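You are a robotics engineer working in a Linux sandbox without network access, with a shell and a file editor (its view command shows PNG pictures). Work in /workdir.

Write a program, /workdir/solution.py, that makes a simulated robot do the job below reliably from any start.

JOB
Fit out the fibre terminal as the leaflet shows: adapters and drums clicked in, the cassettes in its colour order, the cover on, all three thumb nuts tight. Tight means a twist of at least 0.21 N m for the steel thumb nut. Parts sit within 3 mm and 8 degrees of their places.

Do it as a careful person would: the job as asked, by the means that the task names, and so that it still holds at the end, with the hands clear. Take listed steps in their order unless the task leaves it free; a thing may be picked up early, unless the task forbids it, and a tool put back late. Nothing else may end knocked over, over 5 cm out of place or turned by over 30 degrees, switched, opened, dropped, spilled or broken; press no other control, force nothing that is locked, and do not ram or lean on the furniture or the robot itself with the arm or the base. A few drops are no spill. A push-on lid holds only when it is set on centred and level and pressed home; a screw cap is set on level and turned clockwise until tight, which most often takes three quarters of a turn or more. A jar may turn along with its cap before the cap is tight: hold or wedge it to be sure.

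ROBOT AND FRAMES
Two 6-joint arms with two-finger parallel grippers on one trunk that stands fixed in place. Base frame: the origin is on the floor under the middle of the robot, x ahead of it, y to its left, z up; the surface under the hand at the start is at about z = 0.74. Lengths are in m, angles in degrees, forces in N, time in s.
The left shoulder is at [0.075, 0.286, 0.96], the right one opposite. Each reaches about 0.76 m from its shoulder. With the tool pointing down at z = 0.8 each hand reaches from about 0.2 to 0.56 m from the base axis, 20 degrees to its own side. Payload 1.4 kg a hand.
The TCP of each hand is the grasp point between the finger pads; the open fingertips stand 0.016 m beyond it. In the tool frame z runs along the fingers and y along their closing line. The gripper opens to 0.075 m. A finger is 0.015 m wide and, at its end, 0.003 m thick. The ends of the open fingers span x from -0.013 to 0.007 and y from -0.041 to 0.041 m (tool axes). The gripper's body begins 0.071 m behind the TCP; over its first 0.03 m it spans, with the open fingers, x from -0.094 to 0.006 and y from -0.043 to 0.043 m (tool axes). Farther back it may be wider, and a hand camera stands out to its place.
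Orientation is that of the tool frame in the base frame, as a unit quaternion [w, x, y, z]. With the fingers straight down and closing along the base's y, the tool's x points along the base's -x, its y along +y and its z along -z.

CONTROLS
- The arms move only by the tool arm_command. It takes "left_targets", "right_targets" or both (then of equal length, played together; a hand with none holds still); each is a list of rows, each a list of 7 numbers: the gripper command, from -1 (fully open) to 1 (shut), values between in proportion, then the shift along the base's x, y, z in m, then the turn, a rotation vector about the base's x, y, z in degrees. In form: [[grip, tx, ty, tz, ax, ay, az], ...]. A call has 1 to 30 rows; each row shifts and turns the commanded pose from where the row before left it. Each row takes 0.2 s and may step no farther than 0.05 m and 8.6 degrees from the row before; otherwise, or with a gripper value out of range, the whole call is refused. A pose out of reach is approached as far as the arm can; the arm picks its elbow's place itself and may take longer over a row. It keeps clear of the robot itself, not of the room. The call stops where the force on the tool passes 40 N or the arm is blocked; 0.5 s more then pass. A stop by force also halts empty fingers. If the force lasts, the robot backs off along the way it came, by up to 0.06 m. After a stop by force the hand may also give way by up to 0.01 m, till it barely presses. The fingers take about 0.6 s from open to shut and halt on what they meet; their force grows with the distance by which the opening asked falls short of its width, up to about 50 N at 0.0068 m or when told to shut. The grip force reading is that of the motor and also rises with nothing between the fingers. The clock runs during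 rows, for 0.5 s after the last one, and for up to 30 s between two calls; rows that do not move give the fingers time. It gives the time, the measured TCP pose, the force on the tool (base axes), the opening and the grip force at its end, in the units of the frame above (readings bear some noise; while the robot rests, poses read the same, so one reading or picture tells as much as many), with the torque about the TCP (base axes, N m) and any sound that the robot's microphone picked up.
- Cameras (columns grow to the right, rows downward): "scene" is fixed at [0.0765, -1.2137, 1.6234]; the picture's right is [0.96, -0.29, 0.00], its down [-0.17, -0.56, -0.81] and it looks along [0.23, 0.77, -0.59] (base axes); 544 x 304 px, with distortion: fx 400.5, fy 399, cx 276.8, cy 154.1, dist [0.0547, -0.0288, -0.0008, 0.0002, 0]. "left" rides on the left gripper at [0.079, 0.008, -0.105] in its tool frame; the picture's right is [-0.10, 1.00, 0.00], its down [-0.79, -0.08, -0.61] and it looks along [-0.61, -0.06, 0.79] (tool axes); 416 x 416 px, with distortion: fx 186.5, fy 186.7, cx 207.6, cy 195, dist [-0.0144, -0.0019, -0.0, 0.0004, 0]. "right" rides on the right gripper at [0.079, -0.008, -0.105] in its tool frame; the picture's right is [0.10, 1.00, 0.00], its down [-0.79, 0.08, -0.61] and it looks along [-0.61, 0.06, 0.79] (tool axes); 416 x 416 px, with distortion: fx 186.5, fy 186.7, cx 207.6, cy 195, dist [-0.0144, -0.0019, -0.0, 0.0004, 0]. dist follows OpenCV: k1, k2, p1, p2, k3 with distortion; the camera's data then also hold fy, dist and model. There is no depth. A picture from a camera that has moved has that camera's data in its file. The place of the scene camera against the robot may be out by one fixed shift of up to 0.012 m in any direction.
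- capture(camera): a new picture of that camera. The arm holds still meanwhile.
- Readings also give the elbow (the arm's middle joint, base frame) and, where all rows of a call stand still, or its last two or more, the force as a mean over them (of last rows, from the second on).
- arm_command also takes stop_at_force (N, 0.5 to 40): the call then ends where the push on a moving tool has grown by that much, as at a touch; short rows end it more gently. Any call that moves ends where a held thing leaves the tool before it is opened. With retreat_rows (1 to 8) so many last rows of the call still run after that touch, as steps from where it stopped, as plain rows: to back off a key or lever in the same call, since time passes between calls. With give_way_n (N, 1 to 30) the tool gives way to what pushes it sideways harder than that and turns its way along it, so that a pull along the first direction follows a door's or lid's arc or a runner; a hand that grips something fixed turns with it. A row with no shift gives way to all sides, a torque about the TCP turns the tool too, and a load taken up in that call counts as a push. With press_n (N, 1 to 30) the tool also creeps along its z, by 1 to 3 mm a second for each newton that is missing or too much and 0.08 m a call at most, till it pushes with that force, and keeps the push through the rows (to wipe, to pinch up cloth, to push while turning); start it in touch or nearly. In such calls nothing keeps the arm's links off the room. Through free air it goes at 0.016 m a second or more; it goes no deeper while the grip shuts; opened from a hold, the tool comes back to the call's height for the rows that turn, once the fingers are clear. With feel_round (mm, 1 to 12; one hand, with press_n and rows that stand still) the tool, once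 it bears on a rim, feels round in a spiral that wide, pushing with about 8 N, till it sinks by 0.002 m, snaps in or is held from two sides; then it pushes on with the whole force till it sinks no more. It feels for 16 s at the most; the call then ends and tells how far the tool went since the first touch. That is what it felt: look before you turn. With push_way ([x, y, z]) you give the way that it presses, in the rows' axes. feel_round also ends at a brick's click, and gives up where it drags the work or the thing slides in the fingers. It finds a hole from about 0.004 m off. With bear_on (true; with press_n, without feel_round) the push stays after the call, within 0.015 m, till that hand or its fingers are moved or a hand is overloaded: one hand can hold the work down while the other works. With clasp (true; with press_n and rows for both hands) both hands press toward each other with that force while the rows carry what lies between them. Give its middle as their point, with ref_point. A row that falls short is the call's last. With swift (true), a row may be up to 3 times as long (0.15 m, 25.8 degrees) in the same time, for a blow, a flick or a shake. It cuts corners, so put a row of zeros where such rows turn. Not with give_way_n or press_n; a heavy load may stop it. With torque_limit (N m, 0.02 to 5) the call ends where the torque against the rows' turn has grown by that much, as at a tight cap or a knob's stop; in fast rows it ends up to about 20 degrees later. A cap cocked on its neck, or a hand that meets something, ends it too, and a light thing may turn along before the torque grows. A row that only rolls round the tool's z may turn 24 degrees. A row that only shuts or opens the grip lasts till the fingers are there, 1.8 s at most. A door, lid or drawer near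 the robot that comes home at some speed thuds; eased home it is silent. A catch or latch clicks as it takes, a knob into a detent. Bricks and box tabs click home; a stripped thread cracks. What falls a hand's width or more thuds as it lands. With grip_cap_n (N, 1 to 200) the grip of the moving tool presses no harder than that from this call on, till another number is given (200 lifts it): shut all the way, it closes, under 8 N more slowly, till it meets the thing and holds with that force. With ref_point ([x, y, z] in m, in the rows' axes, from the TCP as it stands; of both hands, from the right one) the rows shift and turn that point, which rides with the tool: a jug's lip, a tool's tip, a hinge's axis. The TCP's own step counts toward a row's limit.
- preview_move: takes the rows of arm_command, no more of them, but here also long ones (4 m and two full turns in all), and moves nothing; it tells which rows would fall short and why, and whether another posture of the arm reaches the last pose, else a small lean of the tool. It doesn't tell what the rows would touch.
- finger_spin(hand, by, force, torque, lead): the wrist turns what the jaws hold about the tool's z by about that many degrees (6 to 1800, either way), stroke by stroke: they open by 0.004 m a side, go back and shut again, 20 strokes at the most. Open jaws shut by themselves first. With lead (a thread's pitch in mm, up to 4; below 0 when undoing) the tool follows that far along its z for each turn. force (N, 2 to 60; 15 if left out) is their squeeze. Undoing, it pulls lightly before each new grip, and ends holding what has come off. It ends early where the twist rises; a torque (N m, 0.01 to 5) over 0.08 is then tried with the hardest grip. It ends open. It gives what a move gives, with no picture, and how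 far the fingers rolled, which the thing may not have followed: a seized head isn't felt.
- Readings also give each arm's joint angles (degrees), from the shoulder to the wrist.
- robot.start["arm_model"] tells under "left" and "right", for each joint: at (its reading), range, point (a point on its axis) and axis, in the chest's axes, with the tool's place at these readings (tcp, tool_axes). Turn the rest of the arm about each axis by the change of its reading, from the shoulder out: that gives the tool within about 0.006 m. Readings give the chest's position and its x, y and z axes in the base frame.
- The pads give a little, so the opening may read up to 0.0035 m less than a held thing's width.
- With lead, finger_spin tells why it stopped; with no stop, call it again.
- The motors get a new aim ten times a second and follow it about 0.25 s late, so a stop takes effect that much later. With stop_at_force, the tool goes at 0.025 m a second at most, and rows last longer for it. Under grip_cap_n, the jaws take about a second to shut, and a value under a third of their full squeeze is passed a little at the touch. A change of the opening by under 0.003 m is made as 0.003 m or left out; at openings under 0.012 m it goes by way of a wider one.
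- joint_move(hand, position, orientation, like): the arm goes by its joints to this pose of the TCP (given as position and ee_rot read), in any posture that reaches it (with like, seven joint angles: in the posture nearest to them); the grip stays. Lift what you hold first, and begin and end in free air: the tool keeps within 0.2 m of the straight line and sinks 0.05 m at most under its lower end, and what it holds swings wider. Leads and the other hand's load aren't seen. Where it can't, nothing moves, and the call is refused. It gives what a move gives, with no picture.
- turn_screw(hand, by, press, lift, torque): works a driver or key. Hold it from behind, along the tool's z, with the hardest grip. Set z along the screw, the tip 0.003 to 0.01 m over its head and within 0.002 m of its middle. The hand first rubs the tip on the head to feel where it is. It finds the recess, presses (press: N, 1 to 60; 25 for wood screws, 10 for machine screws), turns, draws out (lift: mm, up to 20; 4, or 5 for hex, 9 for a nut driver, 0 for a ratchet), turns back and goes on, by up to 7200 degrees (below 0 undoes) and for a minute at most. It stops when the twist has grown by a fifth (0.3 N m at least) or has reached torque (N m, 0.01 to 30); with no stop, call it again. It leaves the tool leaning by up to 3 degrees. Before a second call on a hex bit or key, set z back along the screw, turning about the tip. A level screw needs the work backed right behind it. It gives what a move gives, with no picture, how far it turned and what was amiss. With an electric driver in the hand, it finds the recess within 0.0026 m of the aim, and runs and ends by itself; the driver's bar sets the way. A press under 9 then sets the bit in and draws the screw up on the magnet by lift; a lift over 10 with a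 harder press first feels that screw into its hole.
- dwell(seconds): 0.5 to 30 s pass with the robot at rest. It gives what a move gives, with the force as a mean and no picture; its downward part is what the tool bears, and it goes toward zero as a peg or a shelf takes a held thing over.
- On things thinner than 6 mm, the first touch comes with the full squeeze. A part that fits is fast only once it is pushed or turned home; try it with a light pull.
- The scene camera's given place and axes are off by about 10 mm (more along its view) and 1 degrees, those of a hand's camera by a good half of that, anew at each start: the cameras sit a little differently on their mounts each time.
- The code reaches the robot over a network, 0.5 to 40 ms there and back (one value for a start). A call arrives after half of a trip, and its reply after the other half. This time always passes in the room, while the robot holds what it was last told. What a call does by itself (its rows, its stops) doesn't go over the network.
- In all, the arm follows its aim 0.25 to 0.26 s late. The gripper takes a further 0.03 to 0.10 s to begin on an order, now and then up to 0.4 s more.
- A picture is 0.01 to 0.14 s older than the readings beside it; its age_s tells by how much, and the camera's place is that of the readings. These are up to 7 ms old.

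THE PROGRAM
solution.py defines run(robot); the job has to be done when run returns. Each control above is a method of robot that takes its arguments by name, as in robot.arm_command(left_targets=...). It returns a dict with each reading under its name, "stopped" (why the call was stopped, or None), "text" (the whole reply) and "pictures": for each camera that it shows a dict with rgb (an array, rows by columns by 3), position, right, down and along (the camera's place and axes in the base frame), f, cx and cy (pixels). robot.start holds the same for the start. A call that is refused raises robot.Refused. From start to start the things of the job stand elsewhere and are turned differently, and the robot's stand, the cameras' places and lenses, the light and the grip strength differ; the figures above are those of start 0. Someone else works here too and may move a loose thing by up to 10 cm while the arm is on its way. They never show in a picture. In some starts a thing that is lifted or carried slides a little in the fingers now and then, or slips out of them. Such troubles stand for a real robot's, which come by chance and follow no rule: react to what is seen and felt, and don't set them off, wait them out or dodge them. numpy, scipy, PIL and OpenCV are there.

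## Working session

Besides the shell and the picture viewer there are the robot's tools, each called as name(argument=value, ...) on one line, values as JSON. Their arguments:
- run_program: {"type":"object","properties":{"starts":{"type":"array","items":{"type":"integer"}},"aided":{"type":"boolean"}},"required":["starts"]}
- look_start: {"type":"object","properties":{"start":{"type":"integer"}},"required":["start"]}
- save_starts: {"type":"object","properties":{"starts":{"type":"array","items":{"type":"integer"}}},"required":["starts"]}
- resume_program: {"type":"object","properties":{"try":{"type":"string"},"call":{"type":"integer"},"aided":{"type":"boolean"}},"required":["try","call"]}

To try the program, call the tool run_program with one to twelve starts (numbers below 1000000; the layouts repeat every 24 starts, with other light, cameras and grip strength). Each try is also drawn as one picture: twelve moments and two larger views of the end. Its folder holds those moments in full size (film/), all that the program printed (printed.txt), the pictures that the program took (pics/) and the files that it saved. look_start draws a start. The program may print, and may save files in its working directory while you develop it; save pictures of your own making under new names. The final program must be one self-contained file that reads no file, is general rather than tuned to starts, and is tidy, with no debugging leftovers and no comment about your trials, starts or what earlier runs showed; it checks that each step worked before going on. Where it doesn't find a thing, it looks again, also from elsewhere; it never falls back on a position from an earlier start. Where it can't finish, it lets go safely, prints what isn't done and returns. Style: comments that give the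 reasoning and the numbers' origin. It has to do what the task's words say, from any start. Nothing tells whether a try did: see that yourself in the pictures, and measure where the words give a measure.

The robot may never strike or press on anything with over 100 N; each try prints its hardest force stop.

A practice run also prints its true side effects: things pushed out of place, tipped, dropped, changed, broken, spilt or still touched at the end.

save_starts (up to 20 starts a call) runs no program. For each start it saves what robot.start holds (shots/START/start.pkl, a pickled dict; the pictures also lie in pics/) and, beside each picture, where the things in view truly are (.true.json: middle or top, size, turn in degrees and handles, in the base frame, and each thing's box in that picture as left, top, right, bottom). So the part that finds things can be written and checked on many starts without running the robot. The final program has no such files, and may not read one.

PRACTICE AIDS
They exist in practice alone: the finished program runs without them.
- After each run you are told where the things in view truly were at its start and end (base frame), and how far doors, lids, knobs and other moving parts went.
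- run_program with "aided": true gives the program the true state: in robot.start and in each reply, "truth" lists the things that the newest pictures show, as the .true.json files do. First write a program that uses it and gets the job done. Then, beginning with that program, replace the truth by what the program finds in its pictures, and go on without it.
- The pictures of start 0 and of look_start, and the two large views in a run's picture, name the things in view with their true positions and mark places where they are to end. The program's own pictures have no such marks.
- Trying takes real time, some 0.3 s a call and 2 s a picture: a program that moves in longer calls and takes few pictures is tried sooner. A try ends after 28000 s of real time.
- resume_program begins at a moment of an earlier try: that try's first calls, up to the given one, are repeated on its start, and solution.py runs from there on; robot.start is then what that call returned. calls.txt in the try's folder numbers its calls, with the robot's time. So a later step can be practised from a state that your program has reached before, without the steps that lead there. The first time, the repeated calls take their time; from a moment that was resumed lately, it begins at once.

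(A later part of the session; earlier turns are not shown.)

run_program(starts=[408,409,410,411,412,413,414,415,416,417,418,419])

```text
start 408: the program ran to its end; ended at 2291 s after 1486 calls; force stops 0; side effects: none; picture: runs/035_start408/film.png
truly, at the start (base frame, m): terminal housing middle [0.488, -0.126, 0.777], turned -92.0 degrees; splitter cartridge middle [0.274, 0.298, 0.746], turned -131.0 degrees; blue splice cassette middle [0.378, 0.112, 0.744], turned -78.0 degrees; orange splice cassette middle [0.603, 0.083, 0.744], turned -146.0 degrees; green splice cassette middle [0.406, 0.239, 0.744], turned -73.0 degrees; brown splice cassette middle [0.537, 0.223, 0.744], turned -63.0 degrees; desiccant capsule middle [0.259, -0.522, 0.755], turned -138.0 degrees; cable grommet middle [0.296, -0.338, 0.751], turned 178.0 degrees; cable grommet middle [0.354, -0.348, 0.751], turned 82.0 degrees; cable grommet middle [0.271, -0.285, 0.751], turned -99.0 degrees; clear cover middle [0.511, -0.419, 0.768], turned -94.0 degrees; single adapter middle [0.295, 0.033, 0.753], turned -90.0 degrees; twin adapter middle [0.294, 0.134, 0.753], turned -102.0 degrees; twin adapter middle [0.295, 0.078, 0.753], turned -90.0 degrees; twin adapter middle [0.295, -0.008, 0.753], turned -90.0 degrees; twin adapter middle [0.327, -0.141, 0.745], turned -104.0 degrees
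truly, at the end (base frame, m): terminal housing middle [0.481, -0.123, 0.777], turned -95.0 degrees; splitter cartridge middle [0.523, -0.189, 0.756], turned -95.0 degrees; blue splice cassette middle [0.533, -0.073, 0.748], turned -95.0 degrees; orange splice cassette middle [0.533, -0.073, 0.757], turned -95.0 degrees; green splice cassette middle [0.533, -0.073, 0.766], turned 85.0 degrees; brown splice cassette middle [0.533, -0.072, 0.775], turned 85.0 degrees; desiccant capsule middle [0.474, -0.122, 0.759], turned -75.0 degrees; cable grommet middle [0.378, -0.113, 0.763], turned -95.0 degrees; cable grommet middle [0.385, -0.044, 0.763], turned -95.0 degrees; cable grommet middle [0.372, -0.183, 0.763], turned -95.0 degrees; clear cover middle [0.483, -0.122, 0.802], turned 85.0 degrees; single adapter middle [0.434, -0.042, 0.763], turned -96.0 degrees; twin adapter middle [0.431, -0.073, 0.763], turned -95.0 degrees; twin adapter middle [0.427, -0.111, 0.763], turned -96.0 degrees; twin adapter middle [0.424, -0.149, 0.763], turned -95.0 degrees; twin adapter middle [0.42, -0.187, 0.763], turned -95.0 degrees
The terminal is fitted out.

start 409: the program ran to its end; ended at 2396 s after 1590 calls; force stops 0; side effects: none; picture: runs/035_start409/film.png
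truly, at the start (base frame, m): terminal housing middle [0.555, -0.015, 0.777], turned -90.0 degrees; splitter cartridge middle [0.432, 0.301, 0.746], turned -176.0 degrees; blue splice cassette middle [0.55, 0.314, 0.744], turned -94.0 degrees; orange splice cassette middle [0.683, 0.215, 0.744], turned -87.0 degrees; green splice cassette middle [0.527, 0.19, 0.744], turned 90.0 degrees; brown splice cassette middle [0.662, 0.385, 0.744], turned -54.0 degrees; desiccant capsule middle [0.374, -0.285, 0.755], turned 34.0 degrees; cable grommet middle [0.447, -0.329, 0.751], turned 121.0 degrees; cable grommet middle [0.402, -0.4, 0.751], turned -132.0 degrees; cable grommet middle [0.425, -0.258, 0.751], turned -126.0 degrees; clear cover middle [0.598, -0.361, 0.768], turned -85.0 degrees; single adapter middle [0.451, 0.18, 0.745], turned -87.0 degrees; twin adapter middle [0.398, 0.237, 0.753], turned -93.0 degrees; twin adapter middle [0.395, 0.178, 0.753], turned -90.0 degrees; twin adapter middle [0.395, 0.092, 0.753], turned -90.0 degrees; twin adapter middle [0.395, 0.041, 0.753], turned -90.0 degrees
truly, at the end (base frame, m): terminal housing middle [0.536, 0.206, 0.777], turned -92.0 degrees; splitter cartridge middle [0.58, 0.142, 0.756], turned 88.0 degrees; blue splice cassette middle [0.584, 0.259, 0.748], turned 88.0 degrees; orange splice cassette middle [0.584, 0.26, 0.757], turned -92.0 degrees; green splice cassette middle [0.584, 0.259, 0.766], turned 88.0 degrees; brown splice cassette middle [0.585, 0.26, 0.775], turned -93.0 degrees; desiccant capsule middle [0.528, 0.206, 0.759], turned 91.0 degrees; cable grommet middle [0.43, 0.14, 0.763], turned -92.0 degrees; clear cover middle [0.537, 0.207, 0.802], turned 88.0 degrees; twin adapter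 middle [0.481, 0.214, 0.763], turned -92.0 degrees; twin adapter middle [0.482, 0.252, 0.763], turned -92.0 degrees; twin adapter middle [0.48, 0.176, 0.763], turned -92.0 degrees; twin adapter middle [0.478, 0.138, 0.763], turned -92.0 degrees; slack drum middle [0.525, 0.144, 0.755], turned 108.0 degrees; slack drum middle [0.53, 0.268, 0.755], turned -154.0 degrees; steel thumb nut middle [0.585, 0.259, 0.787], turned 163.0 degrees
Setback: the cover cannot be taken as planned
The terminal is fitted out.

start 410: the program ran to its end; ended at 2306 s after 1505 calls; force stops 0; side effects: none; picture: runs/035_start410/film.png
truly, at the start (base frame, m): terminal housing middle [0.576, 0.001, 0.777], turned 3.0 degrees; splitter cartridge middle [0.484, 0.17, 0.746], turned 164.0 degrees; blue splice cassette middle [0.418, 0.478, 0.744], turned 24.0 degrees; orange splice cassette middle [0.578, 0.21, 0.744], turned -86.0 degrees; green splice cassette middle [0.706, 0.362, 0.744], turned -101.0 degrees; brown splice cassette middle [0.597, 0.4, 0.744], turned -63.0 degrees; desiccant capsule middle [0.415, -0.462, 0.755], turned 35.0 degrees; cable grommet middle [0.438, -0.326, 0.751], turned -125.0 degrees; cable grommet middle [0.508, -0.447, 0.751], turned 82.0 degrees; cable grommet middle [0.361, -0.212, 0.751], turned -90.0 degrees; clear cover middle [0.593, -0.269, 0.768], turned -86.0 degrees; single adapter middle [0.395, 0.183, 0.753], turned -90.0 degrees; twin adapter middle [0.467, 0.281, 0.745], turned -80.0 degrees; twin adapter middle [0.395, 0.249, 0.753], turned -87.0 degrees; twin adapter middle [0.395, 0.142, 0.753], turned -90.0 degrees; twin adapter middle [0.388, 0.079, 0.753], turned -109.0 degrees
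truly, at the end (base frame, m): terminal housing middle [0.518, 0.004, 0.777], turned -96.0 degrees; splitter cartridge middle [0.558, -0.063, 0.756], turned 84.0 degrees; blue splice cassette middle [0.571, 0.053, 0.748], turned -97.0 degrees; orange splice cassette middle [0.57, 0.053, 0.757], turned 84.0 degrees; green splice cassette middle [0.57, 0.053, 0.766], turned 83.0 degrees; brown splice cassette middle [0.572, 0.053, 0.775], turned -96.0 degrees; desiccant capsule middle [0.51, 0.005, 0.759], turned 43.0 degrees; cable grommet middle [0.416, 0.015, 0.763], turned 84.0 degrees; cable grommet middle [0.423, 0.085, 0.763], turned -96.0 degrees; cable grommet middle [0.408, -0.054, 0.763], turned -96.0 degrees; clear cover middle [0.518, 0.005, 0.802], turned -96.0 degrees; single adapter middle [0.472, 0.085, 0.763], turned 84.0 degrees; twin adapter middle [0.456, -0.059, 0.763], turned -96.0 degrees; twin adapter middle [0.46, -0.022, 0.763], turned 84.0 degrees; twin adapter middle [0.464, 0.016, 0.763], turned 84.0 degrees; twin adapter middle [0.468, 0.054, 0.763], turned 84.0 degrees
Setback: the cover cannot be taken as planned
The terminal is fitted out.

start 411: the program ran to its end; ended at 2177 s after 1358 calls; force stops 0; side effects: none; picture: runs/035_start411/film.png
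truly, at the start (base frame, m): terminal housing middle [0.512, -0.018, 0.777], turned -86.0 degrees; splitter cartridge middle [0.424, 0.214, 0.746], turned 100.0 degrees; blue splice cassette middle [0.704, 0.18, 0.744], turned 94.0 degrees; orange splice cassette middle [0.618, 0.199, 0.744], turned 74.0 degrees; green splice cassette middle [0.517, 0.259, 0.744], turned -89.0 degrees; brown splice cassette middle [0.717, 0.404, 0.744], turned 58.0 degrees; desiccant capsule middle [0.5, -0.503, 0.755], turned -166.0 degrees; cable grommet middle [0.323, -0.388, 0.751], turned 11.0 degrees; cable grommet middle [0.351, -0.502, 0.751], turned -155.0 degrees; cable grommet middle [0.342, -0.34, 0.751], turned -130.0 degrees; clear cover middle [0.498, -0.307, 0.768], turned -89.0 degrees; single adapter middle [0.345, 0.133, 0.753], turned -90.0 degrees; twin adapter middle [0.337, 0.275, 0.749], turned -66.0 degrees; twin adapter middle [0.344, 0.185, 0.753], turned -100.0 degrees; twin adapter middle [0.345, 0.092, 0.753], turned -90.0 degrees; twin adapter middle [0.345, 0.041, 0.753], turned -90.0 degrees
truly, at the end (base frame, m): terminal housing middle [0.468, -0.003, 0.777], turned -87.0 degrees; splitter cartridge middle [0.519, -0.062, 0.756], turned -87.0 degrees; blue splice cassette middle [0.513, 0.055, 0.748], turned 93.0 degrees; orange splice cassette middle [0.513, 0.055, 0.757], turned -87.0 degrees; green splice cassette middle [0.512, 0.055, 0.766], turned -87.0 degrees; brown splice cassette middle [0.512, 0.054, 0.775], turned -87.0 degrees; desiccant capsule middle [0.46, -0.003, 0.759], turned -105.0 degrees; cable grommet middle [0.361, 0.061, 0.763], turned 93.0 degrees; cable grommet middle [0.369, -0.078, 0.763], turned -86.0 degrees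; cable grommet middle [0.365, -0.009, 0.763], turned -87.0 degrees; clear cover middle [0.468, -0.003, 0.802], turned 93.0 degrees; single adapter middle [0.409, 0.07, 0.763], turned -87.0 degrees; twin adapter middle [0.418, -0.075, 0.763], turned -87.0 degrees; twin adapter middle [0.415, -0.037, 0.763], turned -87.0 degrees; twin adapter middle [0.413, 0.001, 0.763], turned -86.0 degrees; twin adapter middle [0.411, 0.038, 0.763], turned -87.0 degrees
The terminal is fitted out.

start 412: the program ran to its end; ended at 2288 s after 1451 calls; force stops 0; side effects: none; picture: runs/035_start412/film.png
truly, at the start (base frame, m): terminal housing middle [0.529, -0.012, 0.777], turned -90.0 degrees; splitter cartridge middle [0.513, 0.28, 0.746], turned -53.0 degrees; blue splice cassette middle [0.372, 0.399, 0.744], turned 12.0 degrees; orange splice cassette middle [0.61, 0.215, 0.744], turned -82.0 degrees; green splice cassette middle [0.502, 0.185, 0.744], turned 178.0 degrees; brown splice cassette middle [0.646, 0.503, 0.744], turned 174.0 degrees; desiccant capsule middle [0.383, -0.309, 0.755], turned 19.0 degrees; cable grommet middle [0.326, -0.153, 0.751], turned -5.0 degrees; cable grommet middle [0.338, -0.195, 0.751], turned 39.0 degrees; cable grommet middle [0.398, -0.432, 0.751], turned -83.0 degrees; clear cover middle [0.586, -0.362, 0.768], turned 85.0 degrees; single adapter middle [0.341, 0.189, 0.753], turned -87.0 degrees; twin adapter middle [0.335, 0.322, 0.749], turned -76.0 degrees; twin adapter middle [0.413, 0.289, 0.745], turned -96.0 degrees; twin adapter middle [0.4, 0.223, 0.745], turned -94.0 degrees; twin adapter middle [0.348, 0.116, 0.753], turned -82.0 degrees
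truly, at the end (base frame, m): terminal housing middle [0.468, 0.0, 0.777], turned -90.0 degrees; splitter cartridge middle [0.516, -0.062, 0.756], turned -89.0 degrees; blue splice cassette middle [0.514, 0.055, 0.748], turned -89.0 degrees; orange splice cassette middle [0.515, 0.056, 0.757], turned 91.0 degrees; green splice cassette middle [0.516, 0.055, 0.766], turned 90.0 degrees; brown splice cassette middle [0.514, 0.055, 0.775], turned 90.0 degrees; desiccant capsule middle [0.461, -0.001, 0.759], turned 50.0 degrees; cable grommet middle [0.365, -0.002, 0.763], turned 91.0 degrees; cable grommet middle [0.364, 0.068, 0.763], turned 90.0 degrees; cable grommet middle [0.366, -0.072, 0.763], turned 91.0 degrees; clear cover middle [0.469, 0.001, 0.802], turned -89.0 degrees; single adapter middle [0.413, 0.075, 0.763], turned -89.0 degrees; twin adapter middle [0.414, -0.07, 0.763], turned 91.0 degrees; twin adapter middle [0.414, -0.032, 0.763], turned 91.0 degrees; twin adapter middle [0.413, 0.006, 0.763], turned -89.0 degrees; twin adapter middle [0.413, 0.044, 0.763], turned -89.0 degrees
Setback: the orange cassette cannot be fitted as it is held
The terminal is fitted out.

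start 413: the program ran to its end; ended at 2327 s after 1460 calls; force stops 0; side effects: none; picture: runs/035_start413/film.png
truly, at the start (base frame, m): terminal housing middle [0.523, -0.073, 0.777], turned -93.0 degrees; splitter cartridge middle [0.442, 0.158, 0.746], turned -119.0 degrees; blue splice cassette middle [0.512, 0.448, 0.744], turned -103.0 degrees; orange splice cassette middle [0.609, 0.201, 0.744], turned -98.0 degrees; green splice cassette middle [0.53, 0.16, 0.744], turned -91.0 degrees; brown splice cassette middle [0.734, 0.305, 0.744], turned -58.0 degrees; desiccant capsule middle [0.37, -0.353, 0.755], turned 146.0 degrees; cable grommet middle [0.482, -0.286, 0.751], turned -4.0 degrees; cable grommet middle [0.318, -0.292, 0.751], turned -12.0 degrees; cable grommet middle [0.363, -0.534, 0.751], turned 72.0 degrees; clear cover middle [0.561, -0.481, 0.768], turned 163.0 degrees; single adapter middle [0.345, 0.083, 0.753], turned -90.0 degrees; twin adapter middle [0.346, 0.186, 0.753], turned -93.0 degrees; twin adapter middle [0.345, 0.128, 0.753], turned -90.0 degrees; twin adapter middle [0.345, 0.042, 0.753], turned -90.0 degrees; twin adapter middle [0.341, -0.117, 0.745], turned -118.0 degrees
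truly, at the end (base frame, m): terminal housing middle [0.456, -0.109, 0.777], turned -93.0 degrees; splitter cartridge middle [0.5, -0.174, 0.756], turned -93.0 degrees; blue splice cassette middle [0.506, -0.057, 0.748], turned 87.0 degrees; orange splice cassette middle [0.506, -0.057, 0.757], turned -93.0 degrees; green splice cassette middle [0.505, -0.057, 0.766], turned 87.0 degrees; brown splice cassette middle [0.505, -0.057, 0.775], turned -92.0 degrees; desiccant capsule middle [0.448, -0.109, 0.759], turned 174.0 degrees; cable grommet middle [0.357, -0.035, 0.763], turned 87.0 degrees; cable grommet middle [0.353, -0.105, 0.763], turned 87.0 degrees; cable grommet middle [0.35, -0.175, 0.763], turned -93.0 degrees; clear cover middle [0.456, -0.109, 0.802], turned -92.0 degrees; single adapter middle [0.405, -0.031, 0.763], turned -92.0 degrees; twin adapter middle [0.398, -0.176, 0.763], turned -92.0 degrees; twin adapter middle [0.4, -0.138, 0.763], turned -92.0 degrees; twin adapter middle [0.401, -0.1, 0.763], turned -92.0 degrees; twin adapter middle [0.403, -0.062, 0.763], turned -92.0 degrees
Setback: the green adapter is not where it was
Setback: the orange cassette is not where it was
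Setback: the left arm: stopped in row 3 (left hand): the held thing left the tool; the commanded pose is now the measured one
Setback: the brown cassette has left the fingers
The terminal is fitted out.

start 414: the program ran to its end; ended at 2591 s after 1601 calls; force stops 0; side effects: none; picture: runs/035_start414/film.png
truly, at the start (base frame, m): terminal housing middle [0.575, 0.019, 0.777], turned -91.0 degrees; splitter cartridge middle [0.489, 0.229, 0.746], turned -82.0 degrees; blue splice cassette middle [0.388, 0.362, 0.744], turned 75.0 degrees; orange splice cassette middle [0.639, 0.221, 0.744], turned -154.0 degrees; green splice cassette middle [0.753, 0.394, 0.744], turned 103.0 degrees; brown splice cassette middle [0.632, 0.358, 0.744], turned 68.0 degrees; desiccant capsule middle [0.448, -0.344, 0.755], turned 82.0 degrees; cable grommet middle [0.357, -0.077, 0.751], turned -102.0 degrees; cable grommet middle [0.411, -0.185, 0.751], turned 25.0 degrees; cable grommet middle [0.355, -0.316, 0.751], turned -94.0 degrees; clear cover middle [0.605, -0.34, 0.768], turned -96.0 degrees; single adapter middle [0.395, 0.133, 0.753], turned -90.0 degrees; twin adapter middle [0.399, 0.263, 0.752], turned -87.0 degrees; twin adapter middle [0.402, 0.192, 0.753], turned -90.0 degrees; twin adapter middle [0.395, 0.092, 0.753], turned -90.0 degrees; twin adapter middle [0.426, -0.034, 0.745], turned -80.0 degrees
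truly, at the end (base frame, m): terminal housing middle [0.519, 0.007, 0.777], turned -90.0 degrees; splitter cartridge middle [0.566, -0.055, 0.756], turned -90.0 degrees; blue splice cassette middle [0.566, 0.062, 0.748], turned -90.0 degrees; orange splice cassette middle [0.566, 0.062, 0.757], turned 90.0 degrees; green splice cassette middle [0.566, 0.063, 0.766], turned 91.0 degrees; brown splice cassette middle [0.566, 0.063, 0.775], turned -90.0 degrees; desiccant capsule middle [0.51, 0.007, 0.759], turned 19.0 degrees; cable grommet middle [0.416, 0.077, 0.763], turned -90.0 degrees; cable grommet middle [0.415, 0.007, 0.763], turned 90.0 degrees; cable grommet middle [0.416, -0.062, 0.763], turned 90.0 degrees; clear cover middle [0.518, 0.006, 0.802], turned -90.0 degrees; single adapter middle [0.464, 0.083, 0.763], turned -90.0 degrees; twin adapter middle [0.464, 0.014, 0.763], turned 90.0 degrees; twin adapter middle [0.464, 0.052, 0.763], turned -90.0 degrees; twin adapter middle [0.464, -0.062, 0.763], turned -89.0 degrees; twin adapter middle [0.464, -0.024, 0.763], turned 91.0 degrees
Setback: the green adapter cannot be taken as planned
The terminal is fitted out.

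start 415: the program ran to its end; ended at 3685 s after 2394 calls; force stops 0; side effects: none; picture: runs/035_start415/film.png
truly, at the start (base frame, m): terminal housing middle [0.632, -0.079, 0.777], turned -91.0 degrees; splitter cartridge middle [0.478, 0.294, 0.746], turned 83.0 degrees; blue splice cassette middle [0.622, 0.303, 0.744], turned -144.0 degrees; orange splice cassette middle [0.764, 0.349, 0.744], turned 76.0 degrees; green splice cassette middle [0.634, 0.411, 0.744], turned 166.0 degrees; brown splice cassette middle [0.62, 0.136, 0.744], turned -90.0 degrees; desiccant capsule middle [0.409, -0.324, 0.755], turned -45.0 degrees; cable grommet middle [0.418, -0.188, 0.751], turned -143.0 degrees; cable grommet middle [0.427, -0.422, 0.751], turned -16.0 degrees; cable grommet middle [0.462, -0.194, 0.751], turned 98.0 degrees; clear cover middle [0.653, -0.37, 0.768], turned -90.0 degrees; single adapter middle [0.446, 0.086, 0.753], turned -87.0 degrees; twin adapter middle [0.512, 0.187, 0.745], turned -79.0 degrees; twin adapter middle [0.45, 0.137, 0.753], turned -90.0 degrees; twin adapter middle [0.445, 0.042, 0.753], turned -90.0 degrees; twin adapter middle [0.445, -0.009, 0.753], turned -90.0 degrees
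truly, at the end (base frame, m): terminal housing middle [0.461, 0.35, 0.777], turned -80.0 degrees; splitter cartridge middle [0.528, 0.299, 0.761], turned -80.0 degrees; blue splice cassette middle [0.498, 0.412, 0.748], turned 100.0 degrees; orange splice cassette middle [0.497, 0.412, 0.757], turned -80.0 degrees; green splice cassette middle [0.498, 0.412, 0.766], turned 100.0 degrees; brown splice cassette middle [0.497, 0.413, 0.775], turned -79.0 degrees; desiccant capsule middle [0.439, 0.38, 0.759], turned -116.0 degrees; cable grommet middle [0.372, 0.262, 0.763], turned 100.0 degrees; cable grommet middle [0.359, 0.331, 0.763], turned 100.0 degrees; cable grommet middle [0.346, 0.4, 0.763], turned -80.0 degrees; clear cover middle [0.46, 0.348, 0.802], turned 100.0 degrees; single adapter middle [0.393, 0.414, 0.763], turned -79.0 degrees; twin adapter middle [0.405, 0.346, 0.763], turned 101.0 degrees; twin adapter middle [0.412, 0.309, 0.763], turned 101.0 degrees; twin adapter middle [0.399, 0.383, 0.763], turned -80.0 degrees; twin adapter middle [0.419, 0.271, 0.763], turned 101.0 degrees
Setback: the grommet 1 does not enter its guides
Setback: the housing is not where it was
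Setback: the grommet is not on its seat
Setback: the grommet cannot be taken as planned
Setback: the grommet cannot be got hold of
Setback: the grommet cannot be taken as planned
Setback: the grommet cannot be got hold of
Setback: the grommet cannot be taken as planned
Setback: the grommet 1 does not enter its guides
The terminal is fitted out.

start 416: the program ran to its end; ended at 2144 s after 1343 calls; force stops 0; side effects: none; picture: runs/035_start416/film.png
truly, at the start (base frame, m): terminal housing middle [0.505, 0.035, 0.777], turned -90.0 degrees; splitter cartridge middle [0.375, 0.363, 0.746], turned 65.0 degrees; blue splice cassette middle [0.402, 0.516, 0.744], turned 93.0 degrees; orange splice cassette middle [0.572, 0.304, 0.744], turned -36.0 degrees; green splice cassette middle [0.429, 0.24, 0.744], turned 108.0 degrees; brown splice cassette middle [0.643, 0.513, 0.744], turned -161.0 degrees; desiccant capsule middle [0.36, -0.451, 0.755], turned 73.0 degrees; cable grommet middle [0.643, -0.138, 0.751], turned -138.0 degrees; cable grommet middle [0.303, -0.072, 0.751], turned -80.0 degrees; cable grommet middle [0.341, -0.322, 0.751], turned -13.0 degrees; clear cover middle [0.526, -0.331, 0.768], turned 1.0 degrees; single adapter middle [0.345, 0.183, 0.753], turned -90.0 degrees; twin adapter middle [0.345, 0.279, 0.753], turned -90.0 degrees; twin adapter middle [0.345, 0.228, 0.753], turned -90.0 degrees; twin adapter middle [0.345, 0.142, 0.753], turned -90.0 degrees; twin adapter middle [0.352, 0.041, 0.745], turned -83.0 degrees
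truly, at the end (base frame, m): terminal housing middle [0.458, 0.033, 0.777], turned -92.0 degrees; splitter cartridge middle [0.504, -0.031, 0.756], turned -92.0 degrees; blue splice cassette middle [0.507, 0.087, 0.748], turned -92.0 degrees; orange splice cassette middle [0.507, 0.086, 0.757], turned -92.0 degrees; green splice cassette middle [0.507, 0.086, 0.766], turned 88.0 degrees; brown splice cassette middle [0.507, 0.086, 0.775], turned 89.0 degrees; desiccant capsule middle [0.45, 0.033, 0.759], turned 131.0 degrees; cable grommet middle [0.353, -0.035, 0.763], turned -92.0 degrees; cable grommet middle [0.357, 0.106, 0.763], turned -92.0 degrees; cable grommet middle [0.355, 0.036, 0.763], turned 88.0 degrees; clear cover middle [0.457, 0.033, 0.802], turned 88.0 degrees; single adapter middle [0.406, 0.11, 0.763], turned -92.0 degrees; twin adapter middle [0.402, 0.003, 0.763], turned -92.0 degrees; twin adapter middle [0.403, 0.041, 0.763], turned -92.0 degrees; twin adapter middle [0.405, 0.079, 0.763], turned -92.0 degrees; twin adapter middle [0.401, -0.035, 0.763], turned -92.0 degrees
Setback: the green adapter was not gripped properly
The terminal is fitted out.

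start 417: the program ran to its end; ended at 3202 s after 1999 calls; force stops 0; side effects: none; picture: runs/035_start417/film.png
truly, at the start (base frame, m): terminal housing middle [0.578, -0.007, 0.777], turned 90.0 degrees; splitter cartridge middle [0.475, 0.2, 0.746], turned -129.0 degrees; blue splice cassette middle [0.515, 0.482, 0.744], turned 72.0 degrees; orange splice cassette middle [0.679, 0.2, 0.744], turned -91.0 degrees; green splice cassette middle [0.59, 0.212, 0.744], turned -94.0 degrees; brown splice cassette middle [0.732, 0.406, 0.744], turned 110.0 degrees; desiccant capsule middle [0.359, -0.35, 0.755], turned -152.0 degrees; cable grommet middle [0.381, -0.431, 0.751], turned 33.0 degrees; cable grommet middle [0.406, -0.351, 0.751], turned 68.0 degrees; cable grommet middle [0.366, -0.172, 0.751], turned -139.0 degrees; clear cover middle [0.58, -0.376, 0.768], turned 72.0 degrees; single adapter middle [0.395, 0.133, 0.753], turned -90.0 degrees; twin adapter middle [0.394, 0.233, 0.753], turned -94.0 degrees; twin adapter middle [0.395, 0.178, 0.753], turned -90.0 degrees; twin adapter middle [0.395, 0.092, 0.753], turned -90.0 degrees; twin adapter middle [0.395, 0.041, 0.753], turned -90.0 degrees
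truly, at the end (base frame, m): terminal housing middle [0.501, -0.113, 0.777], turned 23.0 degrees; splitter cartridge middle [0.54, -0.046, 0.756], turned -157.0 degrees; blue splice cassette middle [0.432, -0.092, 0.748], turned 23.0 degrees; orange splice cassette middle [0.432, -0.091, 0.757], turned -157.0 degrees; green splice cassette middle [0.432, -0.092, 0.766], turned -156.0 degrees; brown splice cassette middle [0.432, -0.091, 0.775], turned 23.0 degrees; desiccant capsule middle [0.504, -0.121, 0.759], turned 171.0 degrees; cable grommet middle [0.477, -0.236, 0.763], turned 23.0 degrees; cable grommet middle [0.542, -0.208, 0.763], turned 23.0 degrees; cable grommet middle [0.507, 0.144, 0.747], turned -113.0 degrees; clear cover middle [0.55, -0.426, 0.768], turned -68.0 degrees; single adapter middle [0.452, -0.194, 0.763], turned -157.0 degrees; twin adapter middle [0.586, -0.137, 0.763], turned 23.0 degrees; twin adapter middle [0.551, -0.152, 0.763], turned -157.0 degrees; twin adapter middle [0.516, -0.167, 0.763], turned -157.0 degrees; twin adapter middle [0.481, -0.182, 0.763], turned -157.0 degrees
Setback: the green adapter is not where it was
Setback: the green adapter is not where it was
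Setback: the grommet does not sit well in the fingers
Setback: the grommet is not where it was
Setback: the grommet is not where it was
Setback: the grommet is not where it was
Setback: the grommet is not where it was
Setback: the grommet is not where it was
Setback: the grommet is not where it was
Setback: the grommet is not where it was
Setback: the grommet is not where it was
Setback: the grommet is not where it was
Setback: the grommet is not where it was
Setback: the grommet does not sit well in the fingers
Setback: the grommet 3 does not enter its guides
Setback: the grommet is not where it was
Setback: the grommet is out of reach
Setback: the grommet is not where it was
Setback: the grommet is not where it was
Setback: the grommet cannot be taken as planned
Setback: the grommet is not where it was
Setback: the grommet is not where it was
Setback: the grommet is not on its seat
Not done: grommet 3, cover, left cover nut, right cover nut

start 418: the program ran to its end; ended at 2498 s after 1565 calls; force stops 0; side effects: none; picture: runs/035_start418/film.png
truly, at the start (base frame, m): terminal housing middle [0.561, 0.003, 0.777], turned -85.0 degrees; splitter cartridge middle [0.416, 0.382, 0.746], turned -117.0 degrees; blue splice cassette middle [0.526, 0.429, 0.744], turned 105.0 degrees; orange splice cassette middle [0.641, 0.261, 0.744], turned -82.0 degrees; green splice cassette middle [0.527, 0.297, 0.744], turned 4.0 degrees; brown splice cassette middle [0.672, 0.464, 0.744], turned 49.0 degrees; desiccant capsule middle [0.368, 0.0, 0.755], turned -63.0 degrees; cable grommet middle [0.446, -0.362, 0.751], turned 148.0 degrees; cable grommet middle [0.382, -0.335, 0.751], turned -77.0 degrees; cable grommet middle [0.378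, -0.174, 0.751], turned -124.0 degrees; clear cover middle [0.714, -0.321, 0.768], turned 178.0 degrees; single adapter middle [0.395, 0.183, 0.753], turned -90.0 degrees; twin adapter middle [0.396, 0.293, 0.753], turned -95.0 degrees; twin adapter middle [0.395, 0.228, 0.753], turned -90.0 degrees; twin adapter middle [0.395, 0.141, 0.753], turned -89.0 degrees; twin adapter middle [0.395, 0.057, 0.752], turned -92.0 degrees
truly, at the end (base frame, m): terminal housing middle [0.483, -0.078, 0.777], turned -53.0 degrees; splitter cartridge middle [0.558, -0.099, 0.756], turned 127.0 degrees; blue splice cassette middle [0.488, -0.006, 0.748], turned -53.0 degrees; orange splice cassette middle [0.488, -0.007, 0.757], turned -53.0 degrees; green splice cassette middle [0.488, -0.006, 0.766], turned -53.0 degrees; brown splice cassette middle [0.488, -0.007, 0.775], turned -52.0 degrees; desiccant capsule middle [0.477, -0.083, 0.759], turned -52.0 degrees; cable grommet middle [0.358, -0.085, 0.763], turned 127.0 degrees; cable grommet middle [0.442, -0.196, 0.763], turned -53.0 degrees; cable grommet middle [0.4, -0.14, 0.763], turned 127.0 degrees; clear cover middle [0.483, -0.078, 0.802], turned -53.0 degrees; twin adapter middle [0.458, -0.137, 0.763], turned 128.0 degrees; twin adapter middle [0.435, -0.106, 0.763], turned -53.0 degrees; twin adapter middle [0.412, -0.076, 0.763], turned -53.0 degrees; twin adapter middle [0.481, -0.167, 0.763], turned 127.0 degrees; slack drum middle [0.514, -0.133, 0.755], turned 46.0 degrees
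Setback: the left arm: stopped in row 1 (left hand): the held thing left the tool; the commanded pose is now the measured one
Setback: the blue adapter has left the fingers
Setback: the green adapter cannot be taken as planned
Setback: the green cassette is not where it was
Setback: the left arm: stopped in row 1 (left hand): the held thing left the tool; the commanded pose is now the measured one
Setback: the capsule has left the fingers
Setback: the cover cannot be taken as planned
Setback: the cover has left the fingers
The terminal is fitted out.

start 419: the program ran to its end; ended at 2548 s after 1655 calls; force stops 0; side effects: none; picture: runs/035_start419/film.png
truly, at the start (base frame, m): terminal housing middle [0.591, -0.058, 0.777], turned -81.0 degrees; splitter cartridge middle [0.381, 0.298, 0.746], turned -5.0 degrees; blue splice cassette middle [0.573, 0.296, 0.744], turned -99.0 degrees; orange splice cassette middle [0.769, 0.252, 0.744], turned 1.0 degrees; green splice cassette middle [0.556, 0.159, 0.744], turned -91.0 degrees; brown splice cassette middle [0.752, 0.37, 0.744], turned -105.0 degrees; desiccant capsule middle [0.414, -0.39, 0.755], turned -172.0 degrees; cable grommet middle [0.411, -0.234, 0.751], turned -165.0 degrees; cable grommet middle [0.443, -0.48, 0.751], turned 48.0 degrees; cable grommet middle [0.447, -0.341, 0.751], turned 155.0 degrees; clear cover middle [0.599, -0.392, 0.768], turned -90.0 degrees; single adapter middle [0.391, 0.14, 0.753], turned -88.0 degrees; twin adapter middle [0.388, 0.213, 0.752], turned -82.0 degrees; twin adapter middle [0.477, 0.128, 0.745], turned -65.0 degrees; twin adapter middle [0.395, 0.042, 0.753], turned -90.0 degrees; twin adapter middle [0.4, -0.02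, 0.753], turned -80.0 degrees
truly, at the end (base frame, m): terminal housing middle [0.532, -0.035, 0.777], turned -90.0 degrees; splitter cartridge middle [0.579, -0.096, 0.756], turned -90.0 degrees; blue splice cassette middle [0.579, 0.021, 0.748], turned 90.0 degrees; orange splice cassette middle [0.579, 0.02, 0.757], turned -90.0 degrees; green splice cassette middle [0.579, 0.02, 0.766], turned 91.0 degrees; brown splice cassette middle [0.579, 0.02, 0.775], turned 91.0 degrees; desiccant capsule middle [0.524, -0.034, 0.759], turned 39.0 degrees; cable grommet middle [0.429, -0.105, 0.763], turned -90.0 degrees; clear cover middle [0.531, -0.036, 0.802], turned -90.0 degrees; twin adapter middle [0.477, -0.029, 0.763], turned 91.0 degrees; twin adapter middle [0.477, -0.105, 0.763], turned 90.0 degrees; twin adapter middle [0.477, -0.067, 0.763], turned 91.0 degrees; slack drum middle [0.524, -0.097, 0.755], turned 173.0 degrees; steel thumb nut middle [0.533, -0.148, 0.814], turned 21.0 degrees; steel thumb nut middle [0.579, 0.02, 0.787], turned -66.0 degrees; steel thumb nut middle [0.531, 0.078, 0.814], turned 123.0 degrees
Setback: the left arm: it did not get to its place
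Setback: the left arm: it did not get to its place
Setback: the left arm: it did not get to its place
Setback: the orange cassette is not where it was
Setback: the stack nut does not take its thread
Setback: the right arm: it did not get to its place
Setback: the cover cannot be taken as planned
The terminal is fitted out.
```

```bash
cd /workdir/dev; export OMP_NUM_THREADS=1; export PYTHONPATH=.:$PYTHONPATH; cat cs.py; ls ../runs/035_start415; head -5 ../runs/035_start415/calls.txt; cat ../runs/035_start415/printed.txt | head -20
```

```text
"contact sheet of a run without logs: python cs.py RUN t0 t1 [step] [size] [n]   or   RUN c c1 c2 ..."
import sys,glob,os,cv2,numpy as np,json
run=sys.argv[1]; d=f'/workdir/runs/{run}'
T={int(l.split()[0]):float(l.split()[1]) for l in open(d+'/calls.txt') if l[0].isdigit()}
P=sorted((int(os.path.basename(f).split('_')[0]),f) for f in glob.glob(d+'/pics/*t.png'))[2:]
C=[int(l.split()[0]) for l in open(d+'/calls.txt') if l.split()[-1]=='capture']; P=[(c,f) for c,(_,f) in zip(C,P)]
o=dict(a.split('=') for a in sys.argv if '=' in a); A=[a for a in sys.argv[2:] if '=' not in a]
if A[0]=='c': sel=[p for p in P if p[0] in map(int,A[1:])]
else: sel=[p for p in P if float(A[0])<=T.get(p[0],0)<=float(A[1])][::int(o.get('step',1))]
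s=int(o.get('s',260)); n=int(o.get('n',6)); ims=[]
for c,f in sel[:int(o.get('max',30))]:
    im=cv2.imread(f)
    if 'crop' in o: x,y,w=map(int,o['crop'].split(',')); im=im[y:y+w,x:x+w]
    im=cv2.resize(im,(s,s),interpolation=cv2.INTER_AREA if s<im.shape[0] else cv2.INTER_CUBIC); cv2.putText(im,f'{c} {T[c]:.0f}s {os.path.basename(f).split("_")[1][0]}',(2,13),0,.45,(0,255,255),1,cv2.LINE_AA); ims.append(im)
print(len(sel),'pictures')
while len(ims)%n: ims.append(ims[0]*0)
cv2.imwrite('/workdir/v/a.png',np.vstack([np.hstack(ims[i:i+n]) for i in range(0,len(ims),n)]))
calls.txt
film
film.png
pics
printed.txt
solution.py
1 2.7 s arm_command
2 6.4 s arm_command
3 7.5 s dwell
4 7.5 s capture
5 13.2 s arm_command
Setback: the grommet 1 does not enter its guides
Setback: the housing is not where it was
Setback: the grommet is not on its seat
Setback: the grommet cannot be taken as planned
Setback: the grommet cannot be got hold of
Setback: the grommet cannot be taken as planned
Setback: the grommet cannot be got hold of
Setback: the grommet cannot be taken as planned
Setback: the grommet 1 does not enter its guides
The terminal is fitted out.
```

View /workdir/runs/035_start415/film.png

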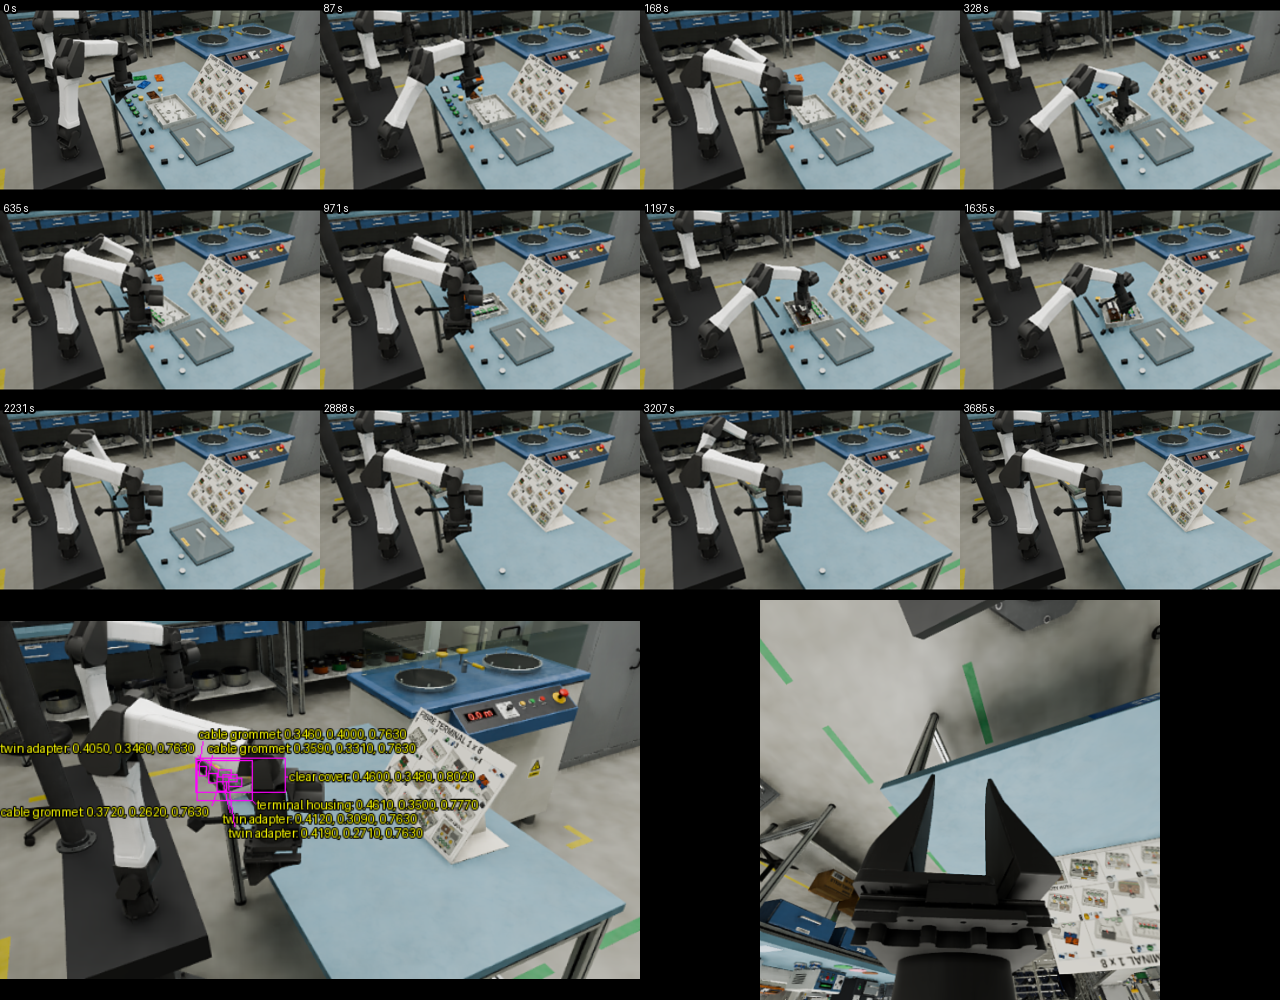

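```bash
cd /workdir/dev; python cs.py 035_start415 1600 2250 step=4 s=260 n=7 max=35
```

```text
22 pictures
```

View /workdir/v/a.png

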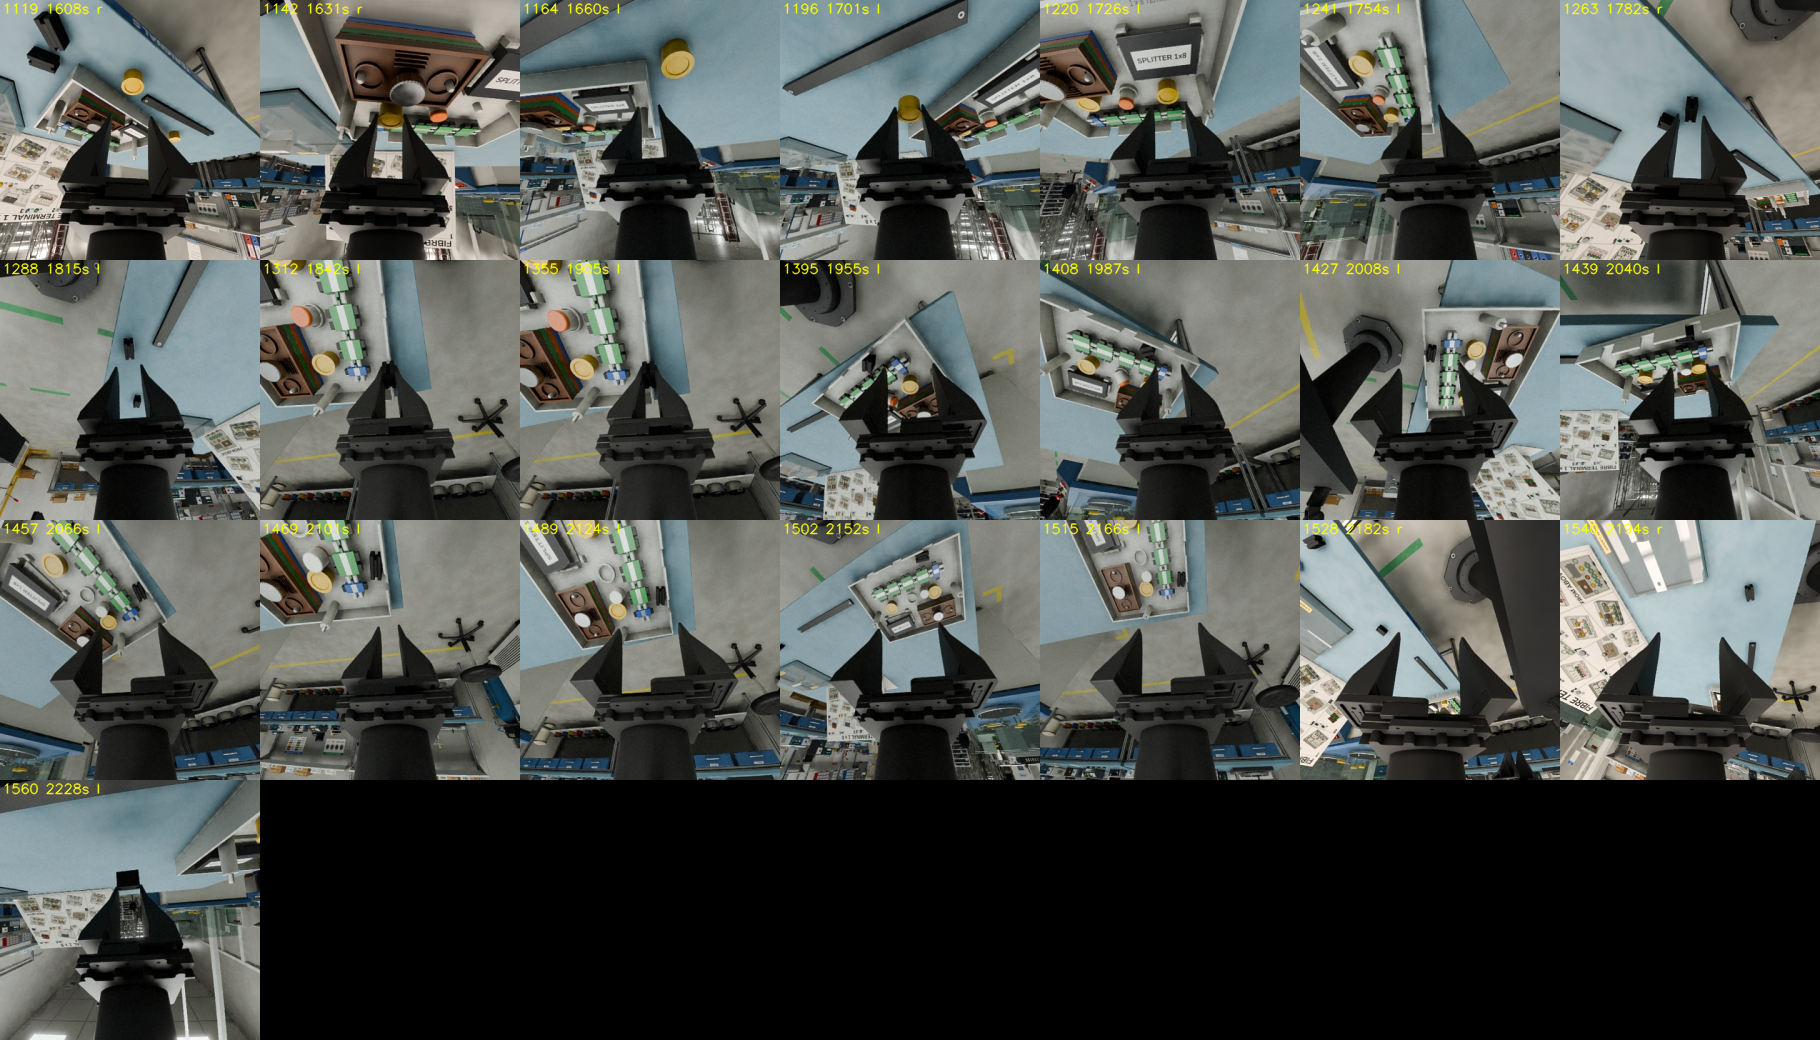

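```bash
cd /workdir/dev; python cs.py 035_start415 1820 2070 s=300 n=6 max=36; sed -n 1365,1460p ../runs/035_start415/calls.txt | awk '{printf "%s:%s:%s ", $1,$2,substr($4,1,3)}'
```

```text
29 pictures
1365:1919.8:cap 1366:1920.9:arm 1367:1921.7:arm 1368:1922.8:arm 1369:1923.8:arm 1370:1926.9:arm 1371:1930.2:arm 1372:1933.4:arm 1373:1934.1:arm 1374:1934.9:arm 1375:1935.8:arm 1376:1936.9:arm 1377:1941.3:arm 1378:1942.4:dwe 1379:1942.4:cap 1380:1943.6:arm 1381:1944.3:arm 1382:1945.4:dwe 1383:1945.4:cap 1384:1946.4:arm 1385:1947.1:arm 1386:1947.9:arm 1387:1948.6:arm 1388:1949.5:arm 1389:1950.5:arm 1390:1951.4:arm 1391:1952.4:arm 1392:1953.3:arm 1393:1954.3:dwe 1394:1955.4:dwe 1395:1955.4:cap 1396:1959.9:arm 1397:1960.9:dwe 1398:1961.0:cap 1399:1965.8:arm 1400:1966.8:dwe 1401:1966.8:cap 1402:1969.8:arm 1403:1970.8:dwe 1404:1970.8:cap 1405:1984.6:arm 1406:1985.6:dwe 1407:1986.6:dwe 1408:1986.7:cap 1409:1987.9:arm 1410:1988.7:arm 1411:1989.7:dwe 1412:1989.7:cap 1413:1991.3:arm 1414:1992.4:arm 1415:1993.4:arm 1416:1994.3:arm 1417:1995.0:arm 1418:1996.1:arm 1419:1997.1:dwe 1420:1998.2:dwe 1421:1998.2:cap 1422:2000.6:arm 1423:2001.7:dwe 1424:2001.7:cap 1425:2006.7:arm 1426:2007.7:dwe 1427:2007.7:cap 1428:2011.5:arm 1429:2012.5:dwe 1430:2012.5:cap 1431:2016.2:arm 1432:2017.2:dwe 1433:2017.2:cap 1434:2020.8:arm 1435:2021.9:dwe 1436:2021.9:cap 1437:2038.4:arm 1438:2039.4:dwe 1439:2039.5:cap 1440:2045.9:arm 1441:2047.0:dwe 1442:2047.0:cap 1443:2048.2:arm 1444:2049.3:dwe 1445:2049.3:cap 1446:2050.5:arm 1447:2051.3:arm 1448:2052.2:arm 1449:2054.0:arm 1450:2054.7:arm 1451:2056.1:arm 1452:2057.2:arm 1453:2058.2:dwe 1454:2058.3:cap 1455:2065.1:arm 1456:2066.1:dwe 1457:2066.1:cap 1458:2068.2:arm 1459:2069.2:dwe 1460:2069.2:cap 
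```

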